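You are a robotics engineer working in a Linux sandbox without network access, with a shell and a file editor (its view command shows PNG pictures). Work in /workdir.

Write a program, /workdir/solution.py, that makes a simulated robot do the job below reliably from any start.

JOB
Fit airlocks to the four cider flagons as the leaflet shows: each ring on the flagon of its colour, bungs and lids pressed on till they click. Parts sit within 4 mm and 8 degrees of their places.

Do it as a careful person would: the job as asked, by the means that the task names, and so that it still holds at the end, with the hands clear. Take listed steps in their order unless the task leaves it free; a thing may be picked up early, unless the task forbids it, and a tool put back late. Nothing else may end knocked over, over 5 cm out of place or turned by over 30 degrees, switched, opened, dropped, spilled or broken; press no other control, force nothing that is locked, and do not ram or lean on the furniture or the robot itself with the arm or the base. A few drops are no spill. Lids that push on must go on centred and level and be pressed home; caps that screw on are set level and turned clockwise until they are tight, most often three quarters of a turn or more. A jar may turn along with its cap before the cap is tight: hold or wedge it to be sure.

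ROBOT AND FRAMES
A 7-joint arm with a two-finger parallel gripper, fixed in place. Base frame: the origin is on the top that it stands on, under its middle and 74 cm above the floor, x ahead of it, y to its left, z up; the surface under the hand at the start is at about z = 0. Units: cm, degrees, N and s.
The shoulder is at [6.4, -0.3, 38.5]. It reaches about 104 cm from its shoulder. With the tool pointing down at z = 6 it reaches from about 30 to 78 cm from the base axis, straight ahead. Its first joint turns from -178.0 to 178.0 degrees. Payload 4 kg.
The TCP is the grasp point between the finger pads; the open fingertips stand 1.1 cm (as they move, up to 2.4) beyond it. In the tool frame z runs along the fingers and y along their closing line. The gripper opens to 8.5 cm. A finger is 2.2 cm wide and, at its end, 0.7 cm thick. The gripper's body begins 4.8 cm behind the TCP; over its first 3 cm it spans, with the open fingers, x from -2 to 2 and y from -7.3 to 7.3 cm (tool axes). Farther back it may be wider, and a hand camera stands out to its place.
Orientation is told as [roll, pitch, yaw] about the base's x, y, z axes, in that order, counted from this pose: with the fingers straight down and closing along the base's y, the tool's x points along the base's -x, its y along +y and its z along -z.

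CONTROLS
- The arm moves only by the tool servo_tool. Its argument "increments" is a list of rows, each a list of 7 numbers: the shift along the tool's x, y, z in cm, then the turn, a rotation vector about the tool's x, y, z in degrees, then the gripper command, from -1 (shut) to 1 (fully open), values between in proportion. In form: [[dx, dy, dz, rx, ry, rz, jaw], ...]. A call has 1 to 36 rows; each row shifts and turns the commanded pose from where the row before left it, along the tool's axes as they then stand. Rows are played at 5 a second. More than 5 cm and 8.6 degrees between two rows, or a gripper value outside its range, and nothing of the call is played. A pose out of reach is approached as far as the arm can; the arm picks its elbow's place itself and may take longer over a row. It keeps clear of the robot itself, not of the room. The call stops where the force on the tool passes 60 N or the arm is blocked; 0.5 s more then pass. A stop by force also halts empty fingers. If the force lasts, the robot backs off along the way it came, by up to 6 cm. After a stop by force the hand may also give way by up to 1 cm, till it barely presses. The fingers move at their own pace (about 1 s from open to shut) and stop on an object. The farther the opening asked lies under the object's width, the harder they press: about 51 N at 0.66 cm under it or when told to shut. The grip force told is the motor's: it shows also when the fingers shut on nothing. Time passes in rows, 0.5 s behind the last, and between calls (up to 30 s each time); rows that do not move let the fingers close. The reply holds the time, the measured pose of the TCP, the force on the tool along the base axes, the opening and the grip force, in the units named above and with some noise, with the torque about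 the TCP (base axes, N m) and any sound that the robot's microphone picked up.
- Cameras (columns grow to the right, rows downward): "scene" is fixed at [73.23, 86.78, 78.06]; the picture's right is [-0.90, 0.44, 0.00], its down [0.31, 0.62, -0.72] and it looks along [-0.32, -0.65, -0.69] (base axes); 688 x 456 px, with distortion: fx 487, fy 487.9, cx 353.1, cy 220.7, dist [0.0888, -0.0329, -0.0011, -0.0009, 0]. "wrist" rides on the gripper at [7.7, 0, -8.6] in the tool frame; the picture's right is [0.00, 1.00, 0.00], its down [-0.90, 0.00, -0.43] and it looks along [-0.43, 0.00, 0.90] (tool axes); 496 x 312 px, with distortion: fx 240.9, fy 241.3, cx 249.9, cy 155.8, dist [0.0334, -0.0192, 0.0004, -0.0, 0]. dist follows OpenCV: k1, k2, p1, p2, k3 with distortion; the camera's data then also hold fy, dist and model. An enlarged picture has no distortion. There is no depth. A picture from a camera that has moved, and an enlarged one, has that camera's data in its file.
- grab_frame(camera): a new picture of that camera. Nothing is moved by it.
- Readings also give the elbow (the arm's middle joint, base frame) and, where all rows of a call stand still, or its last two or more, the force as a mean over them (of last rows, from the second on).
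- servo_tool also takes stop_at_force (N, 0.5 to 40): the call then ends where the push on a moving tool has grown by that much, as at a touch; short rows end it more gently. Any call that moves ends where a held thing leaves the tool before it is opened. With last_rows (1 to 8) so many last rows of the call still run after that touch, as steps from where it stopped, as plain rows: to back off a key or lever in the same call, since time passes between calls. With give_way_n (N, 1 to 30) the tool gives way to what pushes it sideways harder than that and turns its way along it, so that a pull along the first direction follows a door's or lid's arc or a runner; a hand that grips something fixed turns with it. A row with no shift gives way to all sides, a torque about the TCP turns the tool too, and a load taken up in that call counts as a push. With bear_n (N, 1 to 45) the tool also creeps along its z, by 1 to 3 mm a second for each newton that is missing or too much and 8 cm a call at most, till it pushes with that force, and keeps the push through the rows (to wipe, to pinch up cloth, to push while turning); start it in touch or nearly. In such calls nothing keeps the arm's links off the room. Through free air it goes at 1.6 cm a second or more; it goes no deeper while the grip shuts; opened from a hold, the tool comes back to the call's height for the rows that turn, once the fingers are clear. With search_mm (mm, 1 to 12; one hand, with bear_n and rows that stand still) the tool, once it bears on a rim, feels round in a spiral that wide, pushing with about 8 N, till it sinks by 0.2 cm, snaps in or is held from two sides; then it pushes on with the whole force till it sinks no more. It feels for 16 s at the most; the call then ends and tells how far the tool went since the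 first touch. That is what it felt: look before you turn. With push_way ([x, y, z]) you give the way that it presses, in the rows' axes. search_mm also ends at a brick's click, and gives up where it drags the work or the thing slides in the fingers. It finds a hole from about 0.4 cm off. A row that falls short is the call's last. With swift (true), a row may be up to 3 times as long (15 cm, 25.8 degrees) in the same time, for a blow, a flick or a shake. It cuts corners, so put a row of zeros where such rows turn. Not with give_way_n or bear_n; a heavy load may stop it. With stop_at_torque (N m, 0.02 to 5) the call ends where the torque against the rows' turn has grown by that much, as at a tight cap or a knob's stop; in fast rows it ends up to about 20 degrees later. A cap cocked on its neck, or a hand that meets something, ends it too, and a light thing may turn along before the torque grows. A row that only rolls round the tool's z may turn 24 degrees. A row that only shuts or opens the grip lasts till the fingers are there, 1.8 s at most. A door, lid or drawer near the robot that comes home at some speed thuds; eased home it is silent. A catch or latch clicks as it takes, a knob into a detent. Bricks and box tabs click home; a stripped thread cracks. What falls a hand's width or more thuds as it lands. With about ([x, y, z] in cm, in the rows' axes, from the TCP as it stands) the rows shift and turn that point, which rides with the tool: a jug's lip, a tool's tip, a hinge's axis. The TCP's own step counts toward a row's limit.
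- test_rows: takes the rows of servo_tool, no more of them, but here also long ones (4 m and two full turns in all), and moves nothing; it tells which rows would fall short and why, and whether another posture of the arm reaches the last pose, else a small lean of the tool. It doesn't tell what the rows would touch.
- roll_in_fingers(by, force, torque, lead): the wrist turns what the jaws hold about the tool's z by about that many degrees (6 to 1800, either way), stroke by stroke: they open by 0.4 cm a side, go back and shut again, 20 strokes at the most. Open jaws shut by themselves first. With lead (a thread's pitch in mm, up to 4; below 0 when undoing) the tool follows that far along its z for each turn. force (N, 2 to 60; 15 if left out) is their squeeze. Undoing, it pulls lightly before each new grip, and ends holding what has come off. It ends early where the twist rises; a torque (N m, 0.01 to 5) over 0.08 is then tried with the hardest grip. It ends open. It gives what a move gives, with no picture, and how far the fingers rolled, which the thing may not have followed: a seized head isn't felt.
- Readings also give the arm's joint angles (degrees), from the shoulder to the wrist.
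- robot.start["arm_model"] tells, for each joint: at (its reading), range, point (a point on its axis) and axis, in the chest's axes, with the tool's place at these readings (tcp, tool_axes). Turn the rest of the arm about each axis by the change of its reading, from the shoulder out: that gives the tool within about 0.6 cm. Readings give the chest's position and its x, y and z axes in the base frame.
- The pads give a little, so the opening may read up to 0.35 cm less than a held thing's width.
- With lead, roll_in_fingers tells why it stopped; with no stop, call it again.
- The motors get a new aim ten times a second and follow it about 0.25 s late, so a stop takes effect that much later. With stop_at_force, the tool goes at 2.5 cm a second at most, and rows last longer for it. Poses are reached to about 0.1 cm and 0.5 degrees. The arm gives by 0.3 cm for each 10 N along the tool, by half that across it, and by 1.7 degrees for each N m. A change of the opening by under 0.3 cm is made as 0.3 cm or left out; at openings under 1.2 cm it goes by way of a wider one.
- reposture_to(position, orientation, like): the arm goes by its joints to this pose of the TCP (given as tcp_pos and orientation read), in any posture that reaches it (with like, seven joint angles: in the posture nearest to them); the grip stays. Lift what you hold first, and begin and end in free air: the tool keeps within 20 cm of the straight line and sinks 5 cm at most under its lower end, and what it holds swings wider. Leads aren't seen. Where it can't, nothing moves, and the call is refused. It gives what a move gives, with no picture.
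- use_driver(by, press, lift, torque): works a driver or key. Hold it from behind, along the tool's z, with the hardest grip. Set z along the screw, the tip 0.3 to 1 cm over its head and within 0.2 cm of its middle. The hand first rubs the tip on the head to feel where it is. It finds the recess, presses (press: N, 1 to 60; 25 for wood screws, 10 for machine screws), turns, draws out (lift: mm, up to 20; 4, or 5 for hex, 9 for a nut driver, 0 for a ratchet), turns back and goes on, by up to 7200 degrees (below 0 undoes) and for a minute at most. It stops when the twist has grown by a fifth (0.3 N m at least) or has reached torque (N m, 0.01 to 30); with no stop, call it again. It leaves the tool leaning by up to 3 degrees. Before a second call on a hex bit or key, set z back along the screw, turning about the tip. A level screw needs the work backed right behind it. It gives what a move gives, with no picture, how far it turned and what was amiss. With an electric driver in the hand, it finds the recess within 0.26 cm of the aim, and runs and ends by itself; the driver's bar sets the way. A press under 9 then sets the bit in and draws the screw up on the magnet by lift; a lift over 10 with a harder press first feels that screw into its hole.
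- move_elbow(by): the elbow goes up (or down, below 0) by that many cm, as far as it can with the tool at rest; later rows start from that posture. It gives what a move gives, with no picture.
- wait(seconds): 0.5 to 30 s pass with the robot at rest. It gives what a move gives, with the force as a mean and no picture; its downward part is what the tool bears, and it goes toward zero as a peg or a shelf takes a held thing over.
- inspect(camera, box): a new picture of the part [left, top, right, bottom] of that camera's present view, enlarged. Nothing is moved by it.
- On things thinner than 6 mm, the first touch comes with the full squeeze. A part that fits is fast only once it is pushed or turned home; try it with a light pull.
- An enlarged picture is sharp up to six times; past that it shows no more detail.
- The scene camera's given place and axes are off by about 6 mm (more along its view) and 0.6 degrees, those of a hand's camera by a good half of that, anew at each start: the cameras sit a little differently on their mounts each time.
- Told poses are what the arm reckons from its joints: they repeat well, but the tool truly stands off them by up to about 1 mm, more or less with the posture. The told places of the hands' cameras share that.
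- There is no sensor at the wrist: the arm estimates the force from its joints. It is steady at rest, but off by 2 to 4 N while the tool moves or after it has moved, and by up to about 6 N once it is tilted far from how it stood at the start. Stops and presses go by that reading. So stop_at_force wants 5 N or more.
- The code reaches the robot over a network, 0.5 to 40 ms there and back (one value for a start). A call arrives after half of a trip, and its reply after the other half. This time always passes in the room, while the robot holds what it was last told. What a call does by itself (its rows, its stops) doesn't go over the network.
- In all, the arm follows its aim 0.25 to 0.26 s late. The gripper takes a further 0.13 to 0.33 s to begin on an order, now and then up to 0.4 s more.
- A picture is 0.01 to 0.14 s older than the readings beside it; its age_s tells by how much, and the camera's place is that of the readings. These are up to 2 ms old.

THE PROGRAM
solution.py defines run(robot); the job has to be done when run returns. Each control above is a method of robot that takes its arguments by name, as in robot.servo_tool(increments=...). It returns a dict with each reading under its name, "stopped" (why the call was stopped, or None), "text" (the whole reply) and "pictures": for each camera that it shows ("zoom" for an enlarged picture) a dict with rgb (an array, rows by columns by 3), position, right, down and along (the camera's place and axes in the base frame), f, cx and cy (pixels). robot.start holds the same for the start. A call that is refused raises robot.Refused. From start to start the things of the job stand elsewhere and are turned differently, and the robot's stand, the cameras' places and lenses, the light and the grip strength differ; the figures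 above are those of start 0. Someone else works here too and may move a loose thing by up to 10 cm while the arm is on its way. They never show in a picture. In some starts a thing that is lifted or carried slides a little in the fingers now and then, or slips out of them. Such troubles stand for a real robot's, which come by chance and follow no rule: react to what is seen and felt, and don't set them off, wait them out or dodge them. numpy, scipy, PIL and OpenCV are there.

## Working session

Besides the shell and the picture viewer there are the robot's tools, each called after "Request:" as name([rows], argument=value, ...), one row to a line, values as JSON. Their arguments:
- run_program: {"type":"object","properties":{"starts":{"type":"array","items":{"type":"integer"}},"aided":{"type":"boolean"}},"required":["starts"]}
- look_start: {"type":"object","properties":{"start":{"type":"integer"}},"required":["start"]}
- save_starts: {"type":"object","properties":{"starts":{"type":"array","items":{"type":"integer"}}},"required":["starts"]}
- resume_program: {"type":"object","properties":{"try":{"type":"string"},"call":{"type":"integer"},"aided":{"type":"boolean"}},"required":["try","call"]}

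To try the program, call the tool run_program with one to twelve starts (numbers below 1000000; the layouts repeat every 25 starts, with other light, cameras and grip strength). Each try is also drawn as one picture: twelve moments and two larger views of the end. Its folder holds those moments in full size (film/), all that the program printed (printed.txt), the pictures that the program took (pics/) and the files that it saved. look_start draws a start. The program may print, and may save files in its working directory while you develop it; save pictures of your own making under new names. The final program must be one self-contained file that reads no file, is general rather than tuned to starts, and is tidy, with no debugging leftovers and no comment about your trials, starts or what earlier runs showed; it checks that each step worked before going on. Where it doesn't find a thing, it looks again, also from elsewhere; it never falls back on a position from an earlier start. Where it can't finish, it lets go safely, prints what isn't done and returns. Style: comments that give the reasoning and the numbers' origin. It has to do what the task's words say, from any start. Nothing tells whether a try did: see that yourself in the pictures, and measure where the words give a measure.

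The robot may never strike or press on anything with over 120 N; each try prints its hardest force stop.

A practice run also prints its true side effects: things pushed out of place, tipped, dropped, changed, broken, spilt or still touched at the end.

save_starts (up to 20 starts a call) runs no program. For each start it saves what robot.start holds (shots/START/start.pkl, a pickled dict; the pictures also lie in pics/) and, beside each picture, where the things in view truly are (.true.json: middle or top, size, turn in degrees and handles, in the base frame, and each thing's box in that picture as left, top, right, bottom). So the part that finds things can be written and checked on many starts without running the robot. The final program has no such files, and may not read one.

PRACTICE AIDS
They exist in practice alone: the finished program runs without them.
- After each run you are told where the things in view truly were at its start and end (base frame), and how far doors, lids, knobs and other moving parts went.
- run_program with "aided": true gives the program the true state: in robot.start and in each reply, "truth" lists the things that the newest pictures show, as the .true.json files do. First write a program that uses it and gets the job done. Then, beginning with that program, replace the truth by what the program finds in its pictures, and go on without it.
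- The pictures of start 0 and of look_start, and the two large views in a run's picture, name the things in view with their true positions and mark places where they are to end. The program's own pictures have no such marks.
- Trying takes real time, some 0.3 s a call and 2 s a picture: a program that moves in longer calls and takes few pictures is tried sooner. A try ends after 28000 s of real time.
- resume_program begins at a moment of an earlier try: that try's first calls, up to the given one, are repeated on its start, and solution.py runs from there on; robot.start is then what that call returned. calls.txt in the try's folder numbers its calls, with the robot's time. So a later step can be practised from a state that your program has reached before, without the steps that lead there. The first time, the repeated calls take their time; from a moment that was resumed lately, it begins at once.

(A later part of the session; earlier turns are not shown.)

Request:
run_program(starts=[25,26,27,28,29,31,32,33,34,35,36,37], aided=true)

```text
start 25: the program ran to its end; ended at 1229 s after 556 calls; force stops 0; side effects: none; picture: runs/013_start25/film.png
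truly, at the start (base frame, cm): neck ring middle [37.1, -16.7, 0.6], turned 121.0 degrees; airlock cup middle [62.8, 14.6, 3.9], turned 31.0 degrees; float bell middle [20.9, 25.5, 1.7], turned 18.0 degrees; neck ring middle [18.0, -3.9, 0.6], turned 55.0 degrees; airlock cup middle [74.7, 42.6, 1.7], turned -24.0 degrees; float bell middle [45.4, -3.1, 1.7], turned 49.0 degrees; neck ring middle [33.3, 14.0, 0.6], turned 152.0 degrees; airlock cup middle [63.9, 1.8, 3.9], turned -55.0 degrees; float bell middle [39.2, 32.6, 1.7], turned -23.0 degrees; neck ring middle [14.7, -18.7, 0.6], turned -36.0 degrees; airlock cup middle [57.1, 52.1, 3.9], turned -142.0 degrees; float bell middle [28.2, -5.2, 1.7], turned 77.0 degrees; rubber bung middle [56.8, 4.9, 1.5], turned 83.0 degrees; airlock lid middle [45.8, -14.4, 0.7], turned 150.0 degrees; rubber bung middle [54.7, 46.3, 1.5], turned 125.0 degrees; airlock lid middle [29.1, -22.4, 0.7], turned -140.0 degrees
truly, at the end (base frame, cm): neck ring middle [54.5, 22.0, 11.0], turned 143.0 degrees; airlock cup middle [41.2, 8.7, 15.1], turned 48.0 degrees; float bell middle [54.5, 22.0, 16.3], turned -47.0 degrees; neck ring middle [47.9, 15.4, 11.0], turned 63.0 degrees; airlock cup middle [34.6, 2.1, 15.1], turned -69.0 degrees; float bell middle [41.3, 8.7, 16.3], turned 70.0 degrees; neck ring middle [41.2, 8.7, 11.0], turned 153.0 degrees; airlock cup middle [54.5, 22.0, 15.1], turned -62.0 degrees; float bell middle [47.9, 15.3, 16.3], turned -106.0 degrees; neck ring middle [34.5, 2.1, 11.0], turned 15.0 degrees; airlock cup middle [47.9, 15.3, 15.1], turned -142.0 degrees; float bell middle [34.4, 2.2, 16.3], turned 142.0 degrees; rubber bung middle [47.9, 15.3, 12.4], turned 98.0 degrees; airlock lid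 middle [47.9, 15.3, 18.9], turned -172.0 degrees; rubber bung middle [34.6, 2.1, 12.4], turned 73.0 degrees; airlock lid middle [41.2, 8.7, 18.9], turned -110.0 degrees

start 26: the program ran to its end; ended at 1235 s after 559 calls; force stops 0; side effects: none; picture: runs/013_start26/film.png
truly, at the start (base frame, cm): neck ring middle [45.4, -29.1, 0.6], turned -64.0 degrees; airlock cup middle [35.2, 35.4, 3.9], turned -24.0 degrees; float bell middle [71.7, 44.2, 1.7], turned -89.0 degrees; neck ring middle [28.5, 26.7, 0.6], turned -140.0 degrees; airlock cup middle [70.6, 13.0, 1.7], turned -42.0 degrees; float bell middle [56.5, -1.6, 1.7], turned 30.0 degrees; neck ring middle [40.6, 17.0, 0.6], turned -125.0 degrees; airlock cup middle [64.3, 9.1, 3.9], turned 16.0 degrees; float bell middle [33.6, -6.9, 1.7], turned -145.0 degrees; neck ring middle [39.6, -18.0, 0.6], turned -127.0 degrees; airlock cup middle [69.7, 5.7, 3.9], turned 155.0 degrees; float bell middle [34.3, 8.3, 1.7], turned 85.0 degrees; rubber bung middle [67.3, 32.3, 1.5], turned -48.0 degrees; airlock lid middle [53.0, -11.2, 0.7], turned 81.0 degrees; rubber bung middle [49.8, 28.3, 1.5], turned -71.0 degrees; airlock lid middle [24.0, -21.6, 0.7], turned 58.0 degrees
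truly, at the end (base frame, cm): neck ring middle [61.7, 21.9, 11.0], turned -15.0 degrees; airlock cup middle [55.0, 15.3, 15.1], turned -53.0 degrees; float bell middle [61.6, 22.0, 16.3], turned -116.0 degrees; neck ring middle [55.0, 15.3, 11.0], turned -178.0 degrees; airlock cup middle [61.6, 22.0, 15.1], turned -5.0 degrees; float bell middle [48.4, 8.6, 16.3], turned 45.0 degrees; neck ring middle [48.4, 8.6, 11.0], turned -178.0 degrees; airlock cup middle [48.3, 8.7, 15.1], turned 76.0 degrees; float bell middle [55.1, 15.3, 16.3], turned -152.0 degrees; neck ring middle [41.6, 2.0, 11.0], turned -75.0 degrees; airlock cup middle [41.7, 2.0, 15.1], turned 164.0 degrees; float bell middle [41.8, 2.0, 16.3], turned 98.0 degrees; rubber bung middle [48.3, 8.7, 12.4], turned -69.0 degrees; airlock lid middle [61.6, 22.0, 18.9], turned 111.0 degrees; rubber bung middle [61.6, 22.0, 12.4], turned -84.0 degrees; airlock lid middle [48.3, 8.7, 18.9], turned 95.0 degrees

start 27: the program ran to its end; ended at 1259 s after 557 calls; force stops 0; side effects: none; picture: runs/013_start27/film.png
truly, at the start (base frame, cm): neck ring middle [8.3, -27.8, 0.6], turned 21.0 degrees; airlock cup middle [41.0, 4.8, 3.9], turned 38.0 degrees; float bell middle [45.2, -30.9, 1.7], turned 4.0 degrees; neck ring middle [-11.9, -37.5, 0.6], turned -168.0 degrees; airlock cup middle [44.4, -12.0, 3.9], turned 156.0 degrees; float bell middle [34.1, -42.9, 1.7], turned -136.0 degrees; neck ring middle [25.8, -41.4, 0.6], turned -136.0 degrees; airlock cup middle [42.2, -39.2, 3.9], turned 12.0 degrees; float bell middle [44.3, -6.2, 1.7], turned 36.0 degrees; neck ring middle [7.8, -15.7, 0.6], turned 86.0 degrees; airlock cup middle [76.4, -27.2, 3.9], turned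 -99.0 degrees; float bell middle [35.8, -13.5, 1.7], turned -145.0 degrees; rubber bung middle [48.2, 6.2, 1.5], turned -113.0 degrees; airlock lid middle [6.0, -36.4, 0.7], turned 122.0 degrees; rubber bung middle [50.0, -38.2, 1.5], turned 0.0 degrees; airlock lid middle [16.1, -35.3, 0.7], turned -34.0 degrees
truly, at the end (base frame, cm): neck ring middle [49.0, -22.9, 11.0], turned 104.0 degrees; airlock cup middle [30.3, -23.0, 15.1], turned -7.0 degrees; float bell middle [49.2, -23.0, 16.3], turned -39.0 degrees; neck ring middle [39.7, -23.0, 11.0], turned -78.0 degrees; airlock cup middle [39.7, -23.0, 15.1], turned 141.0 degrees; float bell middle [30.3, -23.1, 16.3], turned -78.0 degrees; neck ring middle [30.3, -23.0, 11.0], turned -61.0 degrees; airlock cup middle [49.1, -23.0, 15.1], turned 72.0 degrees; float bell middle [21.1, -22.9, 16.3], turned 32.0 degrees; neck ring middle [21.0, -23.0, 11.0], turned 41.0 degrees; airlock cup middle [20.9, -23.0, 15.1], turned 97.0 degrees; float bell middle [39.7, -22.9, 16.3], turned -112.0 degrees; rubber bung middle [39.7, -23.0, 12.4], turned -99.0 degrees; airlock lid middle [20.9, -23.0, 18.9], turned 176.0 degrees; rubber bung middle [30.3, -23.0, 12.4], turned 9.0 degrees; airlock lid middle [49.1, -23.0, 18.9], turned 3.0 degrees

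start 28: the program ran to its end; ended at 1135 s after 535 calls; force stops 0; side effects: none; picture: runs/013_start28/film.png
truly, at the start (base frame, cm): neck ring middle [35.1, -14.5, 0.6], turned 176.0 degrees; airlock cup middle [64.8, 8.4, 3.9], turned 128.0 degrees; float bell middle [66.9, 43.8, 1.7], turned -131.0 degrees; neck ring middle [35.7, 15.8, 0.6], turned 166.0 degrees; airlock cup middle [54.1, 40.0, 3.9], turned -172.0 degrees; float bell middle [41.2, 24.8, 1.7], turned -28.0 degrees; neck ring middle [30.7, -30.8, 0.6], turned -81.0 degrees; airlock cup middle [67.7, 33.8, 1.7], turned 22.0 degrees; float bell middle [55.2, 28.7, 1.7], turned -131.0 degrees; neck ring middle [57.6, 0.1, 0.6], turned 168.0 degrees; airlock cup middle [47.4, 29.7, 3.9], turned 52.0 degrees; float bell middle [50.0, -4.3, 1.7], turned 57.0 degrees; rubber bung middle [66.4, 50.1, 1.5], turned 56.0 degrees; airlock lid middle [54.6, -8.2, 0.7], turned 30.0 degrees; rubber bung middle [68.8, -2.5, 1.5], turned 93.0 degrees; airlock lid middle [27.4, -4.3, 0.7], turned -32.0 degrees
truly, at the end (base frame, cm): neck ring middle [61.6, 22.0, 11.0], turned -140.0 degrees; airlock cup middle [54.9, 15.4, 15.1], turned 105.0 degrees; float bell middle [55.1, 15.4, 16.3], turned -96.0 degrees; neck ring middle [55.0, 15.3, 11.0], turned 151.0 degrees; airlock cup middle [41.6, 2.0, 15.1], turned 158.0 degrees; float bell middle [48.4, 8.8, 16.3], turned -57.0 degrees; neck ring middle [48.3, 8.7, 11.0], turned -50.0 degrees; airlock cup middle [61.6, 22.0, 15.1], turned 115.0 degrees; float bell middle [61.8, 22.0, 16.3], turned -125.0 degrees; neck ring middle [41.6, 2.1, 11.0], turned -169.0 degrees; airlock cup middle [48.3, 8.7, 15.1], turned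 38.0 degrees; float bell middle [41.6, 2.0, 16.3], turned 36.0 degrees; rubber bung middle [61.6, 22.0, 12.4], turned 94.0 degrees; airlock lid middle [54.9, 15.4, 18.9], turned 53.0 degrees; rubber bung middle [48.3, 8.7, 12.4], turned 105.0 degrees; airlock lid middle [41.6, 2.0, 18.9], turned -32.0 degrees

start 29: the program ran to its end; ended at 1176 s after 536 calls; force stops 0; side effects: none; picture: runs/013_start29/film.png
truly, at the start (base frame, cm): neck ring middle [29.5, 30.2, 0.6], turned 143.0 degrees; airlock cup middle [69.4, 53.7, 3.9], turned -47.0 degrees; float bell middle [32.6, 23.4, 1.7], turned 116.0 degrees; neck ring middle [39.1, -7.9, 0.6], turned -163.0 degrees; airlock cup middle [63.4, 20.4, 3.9], turned 70.0 degrees; float bell middle [42.0, 43.1, 1.7], turned 93.0 degrees; neck ring middle [50.3, 8.5, 0.6], turned 104.0 degrees; airlock cup middle [83.4, 28.6, 3.9], turned -175.0 degrees; float bell middle [65.4, 10.3, 1.7], turned 84.0 degrees; neck ring middle [44.1, 0.9, 0.6], turned -114.0 degrees; airlock cup middle [68.7, 29.9, 3.9], turned -98.0 degrees; float bell middle [60.0, 11.8, 1.7], turned 100.0 degrees; rubber bung middle [59.5, 47.9, 1.5], turned -164.0 degrees; airlock lid middle [43.2, 32.5, 0.7], turned -74.0 degrees; rubber bung middle [38.1, 36.9, 1.5], turned -92.0 degrees; airlock lid middle [56.3, 1.1, 0.7], turned -150.0 degrees
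truly, at the end (base frame, cm): neck ring middle [61.5, 36.0, 11.0], turned 144.0 degrees; airlock cup middle [48.3, 22.8, 15.1], turned -83.0 degrees; float bell middle [41.6, 16.3, 16.3], turned 53.0 degrees; neck ring middle [55.0, 29.5, 11.0], turned -134.0 degrees; airlock cup middle [55.0, 29.5, 15.1], turned 84.0 degrees; float bell middle [61.6, 36.3, 16.3], turned 76.0 degrees; neck ring middle [48.3, 22.9, 11.0], turned 111.0 degrees; airlock cup middle [41.7, 16.2, 15.1], turned -71.0 degrees; float bell middle [48.4, 22.8, 16.3], turned 64.0 degrees; neck ring middle [41.7, 16.2, 11.0], turned -84.0 degrees; airlock cup middle [61.6, 36.1, 15.1], turned -98.0 degrees; float bell middle [54.9, 29.7, 16.3], turned 99.0 degrees; rubber bung middle [48.3, 22.8, 12.4], turned -172.0 degrees; airlock lid middle [61.6, 36.1, 18.9], turned -119.0 degrees; rubber bung middle [41.6, 16.2, 12.4], turned -114.0 degrees; airlock lid middle [48.3, 22.8, 18.9], turned -127.0 degrees

start 31: the program ran to its end; ended at 1321 s after 598 calls; force stops 0; side effects: none; picture: runs/013_start31/film.png
truly, at the start (base frame, cm): neck ring middle [37.4, 16.8, 0.6], turned 179.0 degrees; airlock cup middle [72.2, 39.8, 3.9], turned 75.0 degrees; float bell middle [26.4, -14.8, 1.7], turned 26.0 degrees; neck ring middle [16.5, -9.5, 0.6], turned -130.0 degrees; airlock cup middle [62.2, 42.0, 3.9], turned -145.0 degrees; float bell middle [51.7, -19.1, 1.7], turned -155.0 degrees; neck ring middle [21.1, -17.8, 0.6], turned -128.0 degrees; airlock cup middle [52.5, 23.2, 3.9], turned 4.0 degrees; float bell middle [60.5, 23.9, 1.7], turned 164.0 degrees; neck ring middle [21.1, -32.3, 0.6], turned -166.0 degrees; airlock cup middle [80.8, 9.6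, 3.9], turned -27.0 degrees; float bell middle [47.6, -21.0, 1.7], turned 152.0 degrees; rubber bung middle [62.8, 3.5, 1.5], turned -135.0 degrees; airlock lid middle [21.3, 12.3, 0.7], turned 87.0 degrees; rubber bung middle [42.7, 31.6, 1.5], turned -154.0 degrees; airlock lid middle [47.9, -8.3, 0.7], turned 123.0 degrees
truly, at the end (base frame, cm): neck ring middle [54.5, 14.9, 11.0], turned 127.0 degrees; airlock cup middle [41.2, 1.6, 15.1], turned 120.0 degrees; float bell middle [34.6, -5.0, 16.3], turned 45.0 degrees; neck ring middle [47.9, 8.2, 11.0], turned -113.0 degrees; airlock cup middle [47.9, 8.3, 15.1], turned -165.0 degrees; float bell middle [48.1, 8.3, 16.3], turned -146.0 degrees; neck ring middle [41.1, 1.6, 11.0], turned -132.0 degrees; airlock cup middle [54.5, 14.9, 15.1], turned 35.0 degrees; float bell middle [54.5, 15.1, 16.3], turned -53.0 degrees; neck ring middle [34.6, -5.0, 11.0], turned -132.0 degrees; airlock cup middle [34.6, -5.0, 15.1], turned -103.0 degrees; float bell middle [41.4, 1.5, 16.3], turned 139.0 degrees; rubber bung middle [54.5, 14.9, 12.4], turned -119.0 degrees; airlock lid middle [41.2, 1.6, 18.9], turned 28.0 degrees; rubber bung middle [34.6, -5.0, 12.4], turned 167.0 degrees; airlock lid middle [47.9, 8.3, 18.9], turned 141.0 degrees

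start 32: the program ran to its end; ended at 1213 s after 557 calls; force stops 0; side effects: none; picture: runs/013_start32/film.png
truly, at the start (base frame, cm): neck ring middle [81.0, 26.0, 0.6], turned 51.0 degrees; airlock cup middle [35.4, -7.2, 1.7], turned 52.0 degrees; float bell middle [44.9, -20.6, 1.7], turned 143.0 degrees; neck ring middle [70.1, 41.4, 0.6], turned 72.0 degrees; airlock cup middle [57.8, 3.1, 3.9], turned -175.0 degrees; float bell middle [59.3, 9.8, 1.7], turned -140.0 degrees; neck ring middle [58.7, 44.0, 0.6], turned -94.0 degrees; airlock cup middle [30.8, 15.4, 3.9], turned 24.0 degrees; float bell middle [67.9, 7.1, 1.7], turned -93.0 degrees; neck ring middle [83.5, 38.0, 0.6], turned -100.0 degrees; airlock cup middle [36.1, 23.9, 3.9], turned 135.0 degrees; float bell middle [67.2, -7.6, 1.7], turned 112.0 degrees; rubber bung middle [36.1, -12.2, 1.5], turned 75.0 degrees; airlock lid middle [75.4, 4.1, 0.7], turned 55.0 degrees; rubber bung middle [42.2, -7.4, 1.5], turned -136.0 degrees; airlock lid middle [77.2, 54.7, 0.7], turned 112.0 degrees
truly, at the end (base frame, cm): neck ring middle [44.4, 6.3, 11.0], turned 126.0 degrees; airlock cup middle [44.5, 6.3, 15.1], turned -75.0 degrees; float bell middle [44.5, 6.2, 16.3], turned -160.0 degrees; neck ring middle [51.1, 12.9, 11.0], turned 138.0 degrees; airlock cup middle [64.4, 26.2, 15.1], turned -160.0 degrees; float bell middle [57.8, 19.7, 16.3], turned -111.0 degrees; neck ring middle [57.8, 19.5, 11.0], turned -146.0 degrees; airlock cup middle [51.1, 13.0, 15.1], turned -28.0 degrees; float bell middle [64.5, 26.3, 16.3], turned -74.0 degrees; neck ring middle [64.4, 26.2, 11.0], turned -33.0 degrees; airlock cup middle [57.8, 19.6, 15.1], turned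 105.0 degrees; float bell middle [51.1, 13.1, 16.3], turned 131.0 degrees; rubber bung middle [44.5, 6.3, 12.4], turned 89.0 degrees; airlock lid middle [44.5, 6.3, 18.9], turned 78.0 degrees; rubber bung middle [64.4, 26.2, 12.4], turned -75.0 degrees; airlock lid middle [64.4, 26.2, 18.9], turned 172.0 degrees

start 33: the program ran to its end; ended at 1149 s after 524 calls; force stops 0; side effects: none; picture: runs/013_start33/film.png
truly, at the start (base frame, cm): neck ring middle [53.3, -13.3, 0.6], turned 137.0 degrees; airlock cup middle [76.5, 43.4, 3.9], turned 72.0 degrees; float bell middle [73.1, 6.2, 1.7], turned 81.0 degrees; neck ring middle [19.3, -3.5, 0.6], turned -166.0 degrees; airlock cup middle [62.1, 5.8, 3.9], turned -138.0 degrees; float bell middle [67.6, 2.6, 1.7], turned 0.0 degrees; neck ring middle [45.7, 25.2, 0.6], turned 104.0 degrees; airlock cup middle [49.4, 33.6, 3.9], turned 136.0 degrees; float bell middle [57.0, 36.3, 1.7], turned -157.0 degrees; neck ring middle [46.8, -23.4, 0.6], turned 97.0 degrees; airlock cup middle [67.7, 33.6, 3.9], turned -34.0 degrees; float bell middle [40.7, -8.2, 1.7], turned 16.0 degrees; rubber bung middle [61.1, 40.0, 1.5], turned -99.0 degrees; airlock lid middle [40.1, -16.2, 0.7], turned -110.0 degrees; rubber bung middle [68.2, 42.5, 1.5], turned -179.0 degrees; airlock lid middle [24.6, -22.7, 0.7], turned -43.0 degrees
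truly, at the end (base frame, cm): neck ring middle [61.6, 22.0, 11.0], turned -156.0 degrees; airlock cup middle [41.7, 2.1, 15.1], turned 126.0 degrees; float bell middle [54.9, 15.3, 16.3], turned 45.0 degrees; neck ring middle [55.0, 15.4, 11.0], turned -53.0 degrees; airlock cup middle [54.9, 15.3, 15.1], turned -123.0 degrees; float bell middle [61.6, 22.0, 16.3], turned 14.0 degrees; neck ring middle [48.3, 8.7, 11.0], turned 67.0 degrees; airlock cup middle [48.3, 8.7, 15.1], turned 113.0 degrees; float bell middle [48.5, 8.8, 16.3], turned 169.0 degrees; neck ring middle [41.7, 2.0, 11.0], turned 149.0 degrees; airlock cup middle [61.6, 22.0, 15.1], turned -56.0 degrees; float bell middle [41.8, 2.1, 16.3], turned 15.0 degrees; rubber bung middle [61.6, 22.0, 12.4], turned -82.0 degrees; airlock lid middle [48.3, 8.7, 18.9], turned -73.0 degrees; rubber bung middle [41.6, 2.1, 12.4], turned -135.0 degrees; airlock lid middle [41.7, 2.1, 18.9], turned -5.0 degrees

start 34: the program ran to its end; ended at 1253 s after 557 calls; force stops 0; side effects: none; picture: runs/013_start34/film.png
truly, at the start (base frame, cm): neck ring middle [33.9, -4.2, 0.6], turned 146.0 degrees; airlock cup middle [83.7, 29.2, 3.9], turned 21.0 degrees; float bell middle [48.0, 11.0, 1.7], turned -86.0 degrees; neck ring middle [44.2, -24.6, 0.6], turned 138.0 degrees; airlock cup middle [37.1, 43.3, 3.9], turned -108.0 degrees; float bell middle [26.1, 30.4, 1.7], turned -27.0 degrees; neck ring middle [21.0, 14.3, 0.6], turned -83.0 degrees; airlock cup middle [40.8, 30.5, 3.9], turned -43.0 degrees; float bell middle [24.2, 23.2, 1.7], turned -177.0 degrees; neck ring middle [31.2, -13.5, 0.6], turned 28.0 degrees; airlock cup middle [53.8, 8.6, 3.9], turned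 -143.0 degrees; float bell middle [45.4, 6.8, 1.7], turned 164.0 degrees; rubber bung middle [47.8, 47.6, 1.5], turned -33.0 degrees; airlock lid middle [14.4, 5.7, 0.7], turned 28.0 degrees; rubber bung middle [53.7, 43.4, 1.5], turned -143.0 degrees; airlock lid middle [54.5, -0.3, 0.7], turned 12.0 degrees
truly, at the end (base frame, cm): neck ring middle [54.6, 29.1, 11.0], turned -169.0 degrees; airlock cup middle [54.5, 29.1, 15.1], turned 88.0 degrees; float bell middle [41.4, 15.6, 16.3], turned -29.0 degrees; neck ring middle [47.9, 22.4, 11.0], turned -155.0 degrees; airlock cup middle [41.3, 15.8, 15.1], turned -131.0 degrees; float bell middle [54.5, 29.1, 16.3], turned -55.0 degrees; neck ring middle [41.2, 15.8, 11.0], turned -23.0 degrees; airlock cup middle [47.9, 22.4, 15.1], turned -77.0 degrees; float bell middle [48.0, 22.5, 16.3], turned 112.0 degrees; neck ring middle [34.7, 9.1, 11.0], turned 43.0 degrees; airlock cup middle [34.6, 9.1, 15.1], turned -129.0 degrees; float bell middle [34.8, 9.0, 16.3], turned 177.0 degrees; rubber bung middle [47.9, 22.4, 12.4], turned -46.0 degrees; airlock lid middle [54.5, 29.1, 18.9], turned -119.0 degrees; rubber bung middle [41.2, 15.8, 12.4], turned -159.0 degrees; airlock lid middle [41.3, 15.8, 18.9], turned 29.0 degrees

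start 35: the program ran to its end; ended at 1238 s after 558 calls; force stops 0; side effects: none; picture: runs/013_start35/film.png
truly, at the start (base frame, cm): neck ring middle [47.9, -25.4, 0.6], turned -149.0 degrees; airlock cup middle [73.2, 42.9, 3.9], turned 109.0 degrees; float bell middle [38.8, 18.5, 1.7], turned 108.0 degrees; neck ring middle [37.1, 26.7, 0.6], turned 111.0 degrees; airlock cup middle [56.5, 52.4, 3.9], turned -135.0 degrees; float bell middle [52.2, 2.4, 1.7], turned 83.0 degrees; neck ring middle [30.1, 22.3, 0.6], turned -141.0 degrees; airlock cup middle [86.9, 24.3, 3.9], turned -111.0 degrees; float bell middle [52.3, -4.9, 1.7], turned -103.0 degrees; neck ring middle [40.9, -15.0, 0.6], turned 76.0 degrees; airlock cup middle [63.6, 40.9, 3.9], turned 147.0 degrees; float bell middle [41.2, 36.2, 1.7], turned -152.0 degrees; rubber bung middle [54.3, 42.4, 1.5], turned -64.0 degrees; airlock lid middle [37.8, -4.7, 0.7], turned -28.0 degrees; rubber bung middle [65.4, 17.5, 1.5], turned -169.0 degrees; airlock lid middle [28.8, -10.6, 0.7], turned -46.0 degrees
truly, at the end (base frame, cm): neck ring middle [61.7, 29.1, 11.0], turned -96.0 degrees; airlock cup middle [41.7, 9.1, 15.1], turned 169.0 degrees; float bell middle [41.6, 9.2, 16.3], turned 75.0 degrees; neck ring middle [54.9, 22.4, 11.0], turned 89.0 degrees; airlock cup middle [55.0, 22.4, 15.1], turned -141.0 degrees; float bell middle [48.3, 15.8, 16.3], turned 122.0 degrees; neck ring middle [48.3, 15.7, 11.0], turned -134.0 degrees; airlock cup middle [61.6, 29.1, 15.1], turned -14.0 degrees; float bell middle [61.5, 29.0, 16.3], turned -72.0 degrees; neck ring middle [41.6, 9.1, 11.0], turned 129.0 degrees; airlock cup middle [48.3, 15.8, 15.1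], turned 134.0 degrees; float bell middle [54.9, 22.4, 16.3], turned 177.0 degrees; rubber bung middle [48.3, 15.8, 12.4], turned -76.0 degrees; airlock lid middle [61.6, 29.1, 18.9], turned -38.0 degrees; rubber bung middle [41.6, 9.1, 12.4], turned 163.0 degrees; airlock lid middle [55.0, 22.4, 18.9], turned -38.0 degrees

start 36: the program ran to its end; ended at 1230 s after 547 calls; force stops 0; side effects: none; picture: runs/013_start36/film.png
truly, at the start (base frame, cm): neck ring middle [23.4, -37.0, 0.6], turned -84.0 degrees; airlock cup middle [35.9, 25.5, 3.9], turned -56.0 degrees; float bell middle [63.3, 27.4, 1.7], turned 74.0 degrees; neck ring middle [35.3, -24.2, 0.6], turned -12.0 degrees; airlock cup middle [72.5, 29.2, 3.9], turned -172.0 degrees; float bell middle [20.2, -11.8, 1.7], turned 160.0 degrees; airlock cup middle [53.2, 26.5, 3.9], turned 117.0 degrees; float bell middle [33.7, 15.5, 1.7], turned 19.0 degrees; neck ring middle [22.0, -1.2, 0.6], turned -8.0 degrees; airlock cup middle [49.7, 33.0, 3.9], turned -155.0 degrees; float bell middle [41.5, -16.7, 1.7], turned -4.0 degrees; rubber bung middle [53.9, 36.8, 1.5], turned -41.0 degrees; airlock lid middle [15.9, 9.3, 0.7], turned -90.0 degrees; rubber bung middle [42.8, 21.7, 1.5], turned 91.0 degrees; airlock lid middle [49.3, -8.5, 0.7], turned -29.0 degrees; rubber bung middle [76.7, 9.1, 1.5], turned -12.0 degrees
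truly, at the end (base frame, cm): neck ring middle [51.1, 11.4, 11.0], turned -45.0 degrees; airlock cup middle [44.4, 4.7, 15.1], turned -111.0 degrees; float bell middle [51.0, 11.4, 16.3], turned 50.0 degrees; neck ring middle [44.3, 4.8, 11.0], turned 38.0 degrees; airlock cup middle [51.0, 11.4, 15.1], turned 165.0 degrees; float bell middle [31.1, -8.6, 16.3], turned -137.0 degrees; neck ring middle [37.7, -1.9, 11.0], turned -159.0 degrees; airlock cup middle [37.7, -1.9, 15.1], turned 109.0 degrees; float bell middle [44.4, 4.7, 16.3], turned -24.0 degrees; neck ring middle [31.0, -8.5, 11.0], turned -90.0 degrees; airlock cup middle [31.1, -8.6, 15.1], turned 164.0 degrees; float bell middle [37.8, -2.0, 16.3], turned 5.0 degrees; rubber bung middle [44.3, 4.7, 12.4], turned -77.0 degrees; airlock lid middle [31.1, -8.6, 18.9], turned -141.0 degrees; rubber bung middle [37.7, -1.9, 12.4], turned 69.0 degrees; airlock lid middle [37.7, -1.9, 18.9], turned -30.0 degrees

start 37: the program ran to its end; ended at 1201 s after 547 calls; force stops 0; side effects: none; picture: runs/013_start37/film.png
truly, at the start (base frame, cm): neck ring middle [43.1, -13.8, 0.6], turned 50.0 degrees; airlock cup middle [51.7, 26.8, 3.9], turned -70.0 degrees; float bell middle [47.5, 18.4, 1.7], turned 1.0 degrees; neck ring middle [17.8, 1.2, 0.6], turned -45.0 degrees; airlock cup middle [57.7, -7.5, 3.9], turned -36.0 degrees; float bell middle [64.2, -3.3, 1.7], turned 98.0 degrees; neck ring middle [31.5, -24.4, 0.6], turned -168.0 degrees; airlock cup middle [77.3, 2.2, 3.9], turned 102.0 degrees; float bell middle [54.4, -0.1, 1.7], turned 159.0 degrees; neck ring middle [33.7, -33.4, 0.6], turned 135.0 degrees; airlock cup middle [69.5, 19.9, 3.9], turned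 -130.0 degrees; float bell middle [37.6, -17.7, 1.7], turned -56.0 degrees; rubber bung middle [42.5, 24.0, 1.5], turned -13.0 degrees; airlock lid middle [42.5, -24.0, 0.7], turned 37.0 degrees; rubber bung middle [49.6, -8.5, 1.5], turned 10.0 degrees; airlock lid middle [15.2, -27.5, 0.7], turned 111.0 degrees
truly, at the end (base frame, cm): neck ring middle [47.5, 7.8, 11.0], turned 57.0 degrees; airlock cup middle [47.5, 7.9, 15.1], turned -55.0 degrees; float bell middle [34.2, -5.4, 16.3], turned -16.0 degrees; neck ring middle [40.8, 1.2, 11.0], turned -67.0 degrees; airlock cup middle [40.8, 1.2, 15.1], turned -19.0 degrees; float bell middle [40.7, 1.3, 16.3], turned 106.0 degrees; neck ring middle [34.2, -5.5, 11.0], turned -138.0 degrees; airlock cup middle [34.2, -5.5, 15.1], turned 102.0 degrees; float bell middle [47.7, 7.8, 16.3], turned 162.0 degrees; neck ring middle [27.4, -12.1, 11.0], turned -166.0 degrees; airlock cup middle [27.5, -12.1, 15.1], turned -167.0 degrees; float bell middle [27.5, -11.9, 16.3], turned -53.0 degrees; rubber bung middle [47.4, 7.8, 12.4], turned -44.0 degrees; airlock lid middle [47.5, 7.9, 18.9], turned 75.0 degrees; rubber bung middle [40.8, 1.2, 12.4], turned 3.0 degrees; airlock lid middle [27.5, -12.1, 18.9], turned 164.0 degrees
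```

```bash
cd /workdir; cp solution.py dev/good_013.py; for d in runs/013_start*; do echo "== $d $(cat $d/printed.txt | head -3) $(tail -n1 $d/dev.txt | cut -d']' -f2-) clicks: $(grep -c ' press ' $d/dev.txt)"; grep -E "TROUBLE|STRAIGHTEN|STOP|examine|move|HEARD|search" $d/dev.txt | cut -c1-170; done
```

```text
== runs/013_start25   real 1209.78 cpu 154.8 [5, 5, 5, 5] clicks: 8
[535|64] examine cup [63.99  1.77  3.9 ] 0.0 0.83 -> [63.92  1.69  3.9 ] 0.03 0.85 TRUE cup 0.12 0
[553|68] examine cup [74.49 42.52  1.7 ] 90.0 0.66 -> [74.7  42.48  1.7 ] 90.06 0.75 TRUE cup 0.12 90
[703|84] move cup [74.7  42.48  1.7 ] 90.06 24.14
[769|92] examine cup [45.03 46.25  1.7 ] 90.0 0.91 -> [45.   46.26  1.7 ] 89.9 0.72 TRUE cup 0.11 90
== runs/013_start26   real 1208.42 cpu 136.35 [5, 5, 5, 5] clicks: 8
[557|65] examine cup [70.61 13.05  1.7 ] 90.0 0.98 -> [70.6  13.04  1.75] 90.79 0.72 TRUE cup 0.07 90
[581|67] STRAIGHTEN [69.56 11.65 12.98] [69.62 11.69 13.08] []
[611|69] STRAIGHTEN [60.41 23.12 25.71] [60.36 23.2  25.69] []
[1063|118] HEARD heard: thud [64.99  5.45 18.94]
[1063|118] TROUBLE the part has left the fingers [64.99  5.45 18.94] ['heard: thud', 'stopped in row 19: the held thing left the tool; the commanded pose is now the measu
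[1063|118] search [64.99  5.45  0.  ]
[1080|123] examine lid [64.56  4.76  0.65] 0.0 0.86 -> [64.53  4.58  0.65] 0.06 0.97 TRUE ring 17.69 0
== runs/013_start27   real 1209.38 cpu 161.58 [5, 5, 5, 5] clicks: 8
[367|43] TROUBLE the fingers didn't get the bung [ 34.35 -36.39  13.76] []
[374|47] examine bung [ 27.05 -38.56   1.45] 0.0 0.97 -> [ 27.   -38.49   1.45] 0.03 0.9 TRUE bell 8.36 0
[596|71] examine cup [ 44.62 -12.03   3.9 ] 0.0 0.83 -> [ 44.53 -12.     3.9 ] 0.07 0.81 TRUE cup 0.13 0
[612|75] examine cup [ 42.31 -39.14   3.9 ] 0.0 0.9 -> [ 42.28 -39.09   3.9 ] 0.17 0.81 TRUE cup 0.14 0
[625|77] TROUBLE there is less room round the cup than it seemed [ 76.31 -26.95  16.76] []
[760|94] move cup [ 76.42 -27.06   3.9 ] 0.0 inf
[787|98] examine bell [ 75.67 -26.57   1.07] 90.0 0.77 -> [ 75.99 -27.2    1.07] 90.18 0.19 TRUE cup 2.86 0
== runs/013_start28   real 1145.53 cpu 134.57 [5, 5, 5, 5] clicks: 8
[530|65] examine cup [67.62 33.63  1.7 ] 90.0 0.84 -> [67.75 33.8   1.76] 87.24 0.67 TRUE cup 0.07 90
[546|69] examine cup [64.85  8.38  3.9 ] 0.0 0.93 -> [64.86  8.39  3.9 ] 0.19 0.9 TRUE cup 0.06 0
[572|71] STRAIGHTEN [65.95 36.2  12.71] [66.04 36.08 12.66] []
== runs/013_start29   real 1145.45 cpu 129.24 [5, 5, 5, 5] clicks: 8
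[131|18] TROUBLE the fingers didn't get the red ring [29.26 29.97 11.99] []
[141|22] examine red ring [37.99 27.29  0.6 ] 0.0 0.94 -> [38.19 27.49  0.83] 5.73 0.61 TRUE ring 0.33 0
== runs/013_start31   real 1292.76 cpu 166.56 [5, 5, 5, 5] clicks: 8
[213|28] TROUBLE the fingers didn't get the red ring [37.32 16.82 12.09] []
[225|32] examine red ring [31.79 20.62  0.6 ] 0.0 0.99 -> [31.77 20.6   0.6 ] 0.01 0.86 TRUE ring 0.24 0
[587|72] examine cup [52.41 23.36  3.9 ] 0.0 1.06 -> [52.37 23.31  3.9 ] 0.14 0.92 TRUE cup 0.17 0
[761|91] HEARD heard: thud [78.89  6.08 17.15]
[761|91] TROUBLE the part has left the fingers [78.89  6.08 17.15] ['heard: thud', 'stopped in row 4: the held thing left the tool; the commanded pose is now the measured
[761|91] search [78.89  6.08  0.  ]
[772|96] examine cup [75.52  2.45  1.7 ] 90.0 0.72 -> [75.39  2.7   1.71] 89.52 0.74 TRUE cup 0.02 90
[797|98] STRAIGHTEN [72.81  1.55 12.8 ] [72.82  1.56 12.95] []
[845|103] HEARD heard: thud [60.38 23.96 27.72]
[845|103] TROUBLE the part has left the fingers [60.38 23.96 27.72] ['heard: thud', 'stopped in row 5: the held thing left the tool; the commanded pose is now the measure
[845|103] search [60.38 23.96  0.  ]
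[859|108] examine bell [55.13 25.55  1.07] 90.0 1.01 -> [55.1  25.42  1.07] 89.89 0.86 TRUE bell 0.16 90
[983|123] move bell [55.1  25.42  1.07] 89.89 25.58
[1035|131] examine bell [39.31 34.12  1.06] 90.0 1.1 -> [39.25 34.14  1.08] 89.62 0.9 TRUE bell 0.21 90
[1054|133] STRAIGHTEN [40.87 32.42 12.77] [40.85 32.45 12.72] []
== runs/013_start32   real 1231.82 cpu 142.06 [5, 5, 5, 5] clicks: 8
[118|18] TROUBLE the fingers didn't get the blue ring [70.05 41.2  12.3 ] []
[127|22] examine blue ring [68.82 50.97  0.6 ] 0.0 0.99 -> [68.81 50.97  0.6 ] 0.07 0.82 TRUE ring 0.13 0
[582|73] examine cup [35.4  -7.27  1.7 ] 90.0 1.05 -> [35.33 -7.48  1.75] 90.69 0.82 TRUE cup 0.19 90
[596|77] examine cup [57.84  2.95  3.9 ] 0.0 0.93 -> [57.84  2.93  3.9 ] 0.2 0.81 TRUE cup 0.17 0
== runs/013_start33   real 1120.7 cpu 131.57 [5, 5, 5, 5] clicks: 8
[130|18] TROUBLE the fingers met something by the yellow ring [45.64 25.07 12.13] []
[139|22] examine yellow ring [39.36 24.33  0.6 ] 0.0 1.01 -> [39.47 24.48  0.6 ] 0.31 0.88 TRUE ring 0.18 0
== runs/013_start34   real 1212.2 cpu 151.24 [5, 5, 5, 5] clicks: 8
[1054|119] STRAIGHTEN [47.87 22.43 29.13] [47.88 22.39 29.08] []
[1061|119] TROUBLE there is no clear way for the hand [43.01 19.85 42.03] []
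[1061|119] STRAIGHTEN [43.01 19.85 42.03] [43.01 19.85 42.03] []
[1062|119] TROUBLE there is no clear way for the hand [43.03 19.86 42.  ] []
[1062|119] STRAIGHTEN [43.03 19.86 42.  ] [43.03 19.86 42.  ] []
[1063|119] TROUBLE there is no clear way for the hand [43.03 19.86 42.01] []
[1063|119] STRAIGHTEN [43.03 19.86 42.01] [43.03 19.86 42.01] []
[1064|119] TROUBLE there is no clear way for the hand [43.03 19.86 42.01] []
[1064|119] STRAIGHTEN [43.03 19.86 42.01] [43.03 19.86 42.01] []
[1066|119] TROUBLE there is no clear way for the hand [43.03 19.86 42.01] []
[1066|119] STRAIGHTEN [43.03 19.86 42.01] [43.03 19.86 42.01] []
[1067|119] TROUBLE there is no clear way for the hand [43.03 19.86 42.01] []
[1067|119] STRAIGHTEN [43.03 19.86 42.01] [43.03 19.86 42.01] []
[1068|119] TROUBLE there is no clear way for the hand [43.03 19.86 42.01] []
[1097|121] HEARD heard: thud [47.65  6.38 12.6 ]
[1097|121] TROUBLE the part has left the fingers [47.65  6.38 12.6 ] ['heard: thud', 'stopped in row 33: the held thing left the tool; the commanded pose is now the measu
[1097|121] search [47.65  6.38  0.  ]
[1103|122] search [53.78  9.88  0.  ]
[1114|127] examine lid [52.69 -7.27  0.65] 0.0 0.92 -> [52.67 -7.26  0.66] 179.83 0.51 TRUE lid 0.47 180
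[1114|127] move lid [52.67 -7.26  0.66] 179.83 37.2
[1141|130] STRAIGHTEN [52.49 -6.19 12.56] [52.49 -6.18 12.63] []
[1184|135] examine lid [30.48 39.34  2.05] 90.0 0.78 -> [30.44 39.38  2.06] 90.01 0.89 TRUE lid 0.16 90
== runs/013_start35   real 1194.39 cpu 128.85 [5, 5, 5, 5] clicks: 8
[354|43] STRAIGHTEN [93.52 35.69 13.78] [93.43 35.67 13.77] []
[780|88] TROUBLE the fingers didn't get the bell [52.32 -4.92 14.21] []
[790|92] examine bell [56.68  0.97  1.65] 0.0 1.3 -> [56.7   0.96  1.65] 0.28 0.96 TRUE bell 0.11 0
== runs/013_start36   real 1173.31 cpu 140.11 [5, 5, 5, 5] clicks: 8
[128|18] TROUBLE the fingers didn't get the yellow ring [ 28.6  -18.18  12.26] []
[143|22] examine yellow ring [ 19.37 -17.06   0.6 ] 0.0 1.09 -> [ 19.4  -17.08   0.6 ] 0.21 0.9 TRUE ring 0.1 0
[216|29] HEARD heard: thud [ 38.42 -21.69  12.35]
[216|29] TROUBLE the part has left the fingers [ 38.42 -21.69  12.35] ['heard: thud', 'stopped in row 3: the held thing left the tool; the commanded pose is now the measu
[216|29] search [ 38.42 -21.69   0.  ]
[228|34] examine blue ring [ 36.36 -23.5    0.6 ] 0.0 1.02 -> [ 36.35 -23.52   0.6 ] 0.33 0.85 TRUE ring 0.05 0
[1143|134] STRAIGHTEN [44.32  4.71 29.1 ] [44.35  4.65 29.05] []
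[1150|134] TROUBLE there is no clear way for the hand [47.75  4.91 41.99] []
[1150|134] STRAIGHTEN [47.75  4.91 41.99] [47.75  4.91 41.99] []
[1152|134] TROUBLE there is no clear way for the hand [47.74  4.93 41.99] []
[1152|134] STRAIGHTEN [47.74  4.93 41.99] [47.74  4.93 41.99] []
[1154|134] TROUBLE there is no clear way for the hand [47.74  4.93 41.98] []
[1154|134] STRAIGHTEN [47.74  4.93 41.98] [47.74  4.93 41.98] []
[1156|134] TROUBLE there is no clear way for the hand [47.74  4.93 41.98] []
[1156|134] STRAIGHTEN [47.74  4.93 41.98] [47.74  4.93 41.98] []
[1158|134] TROUBLE there is no clear way for the hand [47.74  4.93 41.99] []
[1158|134] STRAIGHTEN [47.74  4.93 41.99] [47.74  4.93 41.99] []
[1160|134] TROUBLE there is no clear way for the hand [47.74  4.93 41.99] []
== runs/013_start37   real 1213.69 cpu 161.67 [5, 5, 5, 5] clicks: 8
[537|65] examine cup [57.65 -7.43  3.9 ] 0.0 0.88 -> [57.68 -7.57  3.9 ] 0.1 0.83 TRUE cup 0.07 0
[551|69] examine cup [51.62 26.77  3.9 ] 0.0 0.88 -> [51.63 26.7   3.9 ] 0.12 0.88 TRUE cup 0.12 0
[696|86] move cup [69.28 19.12  3.9 ] 0.0 inf
[696|86] TROUBLE the fingers can't get at the cup [34.2  -5.58 27.3 ] []
[720|90] examine cup [69.38 19.86  3.9 ] 0.0 0.92 -> [69.42 19.82  3.9 ] 0.11 0.88 TRUE cup 0.11 0
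```

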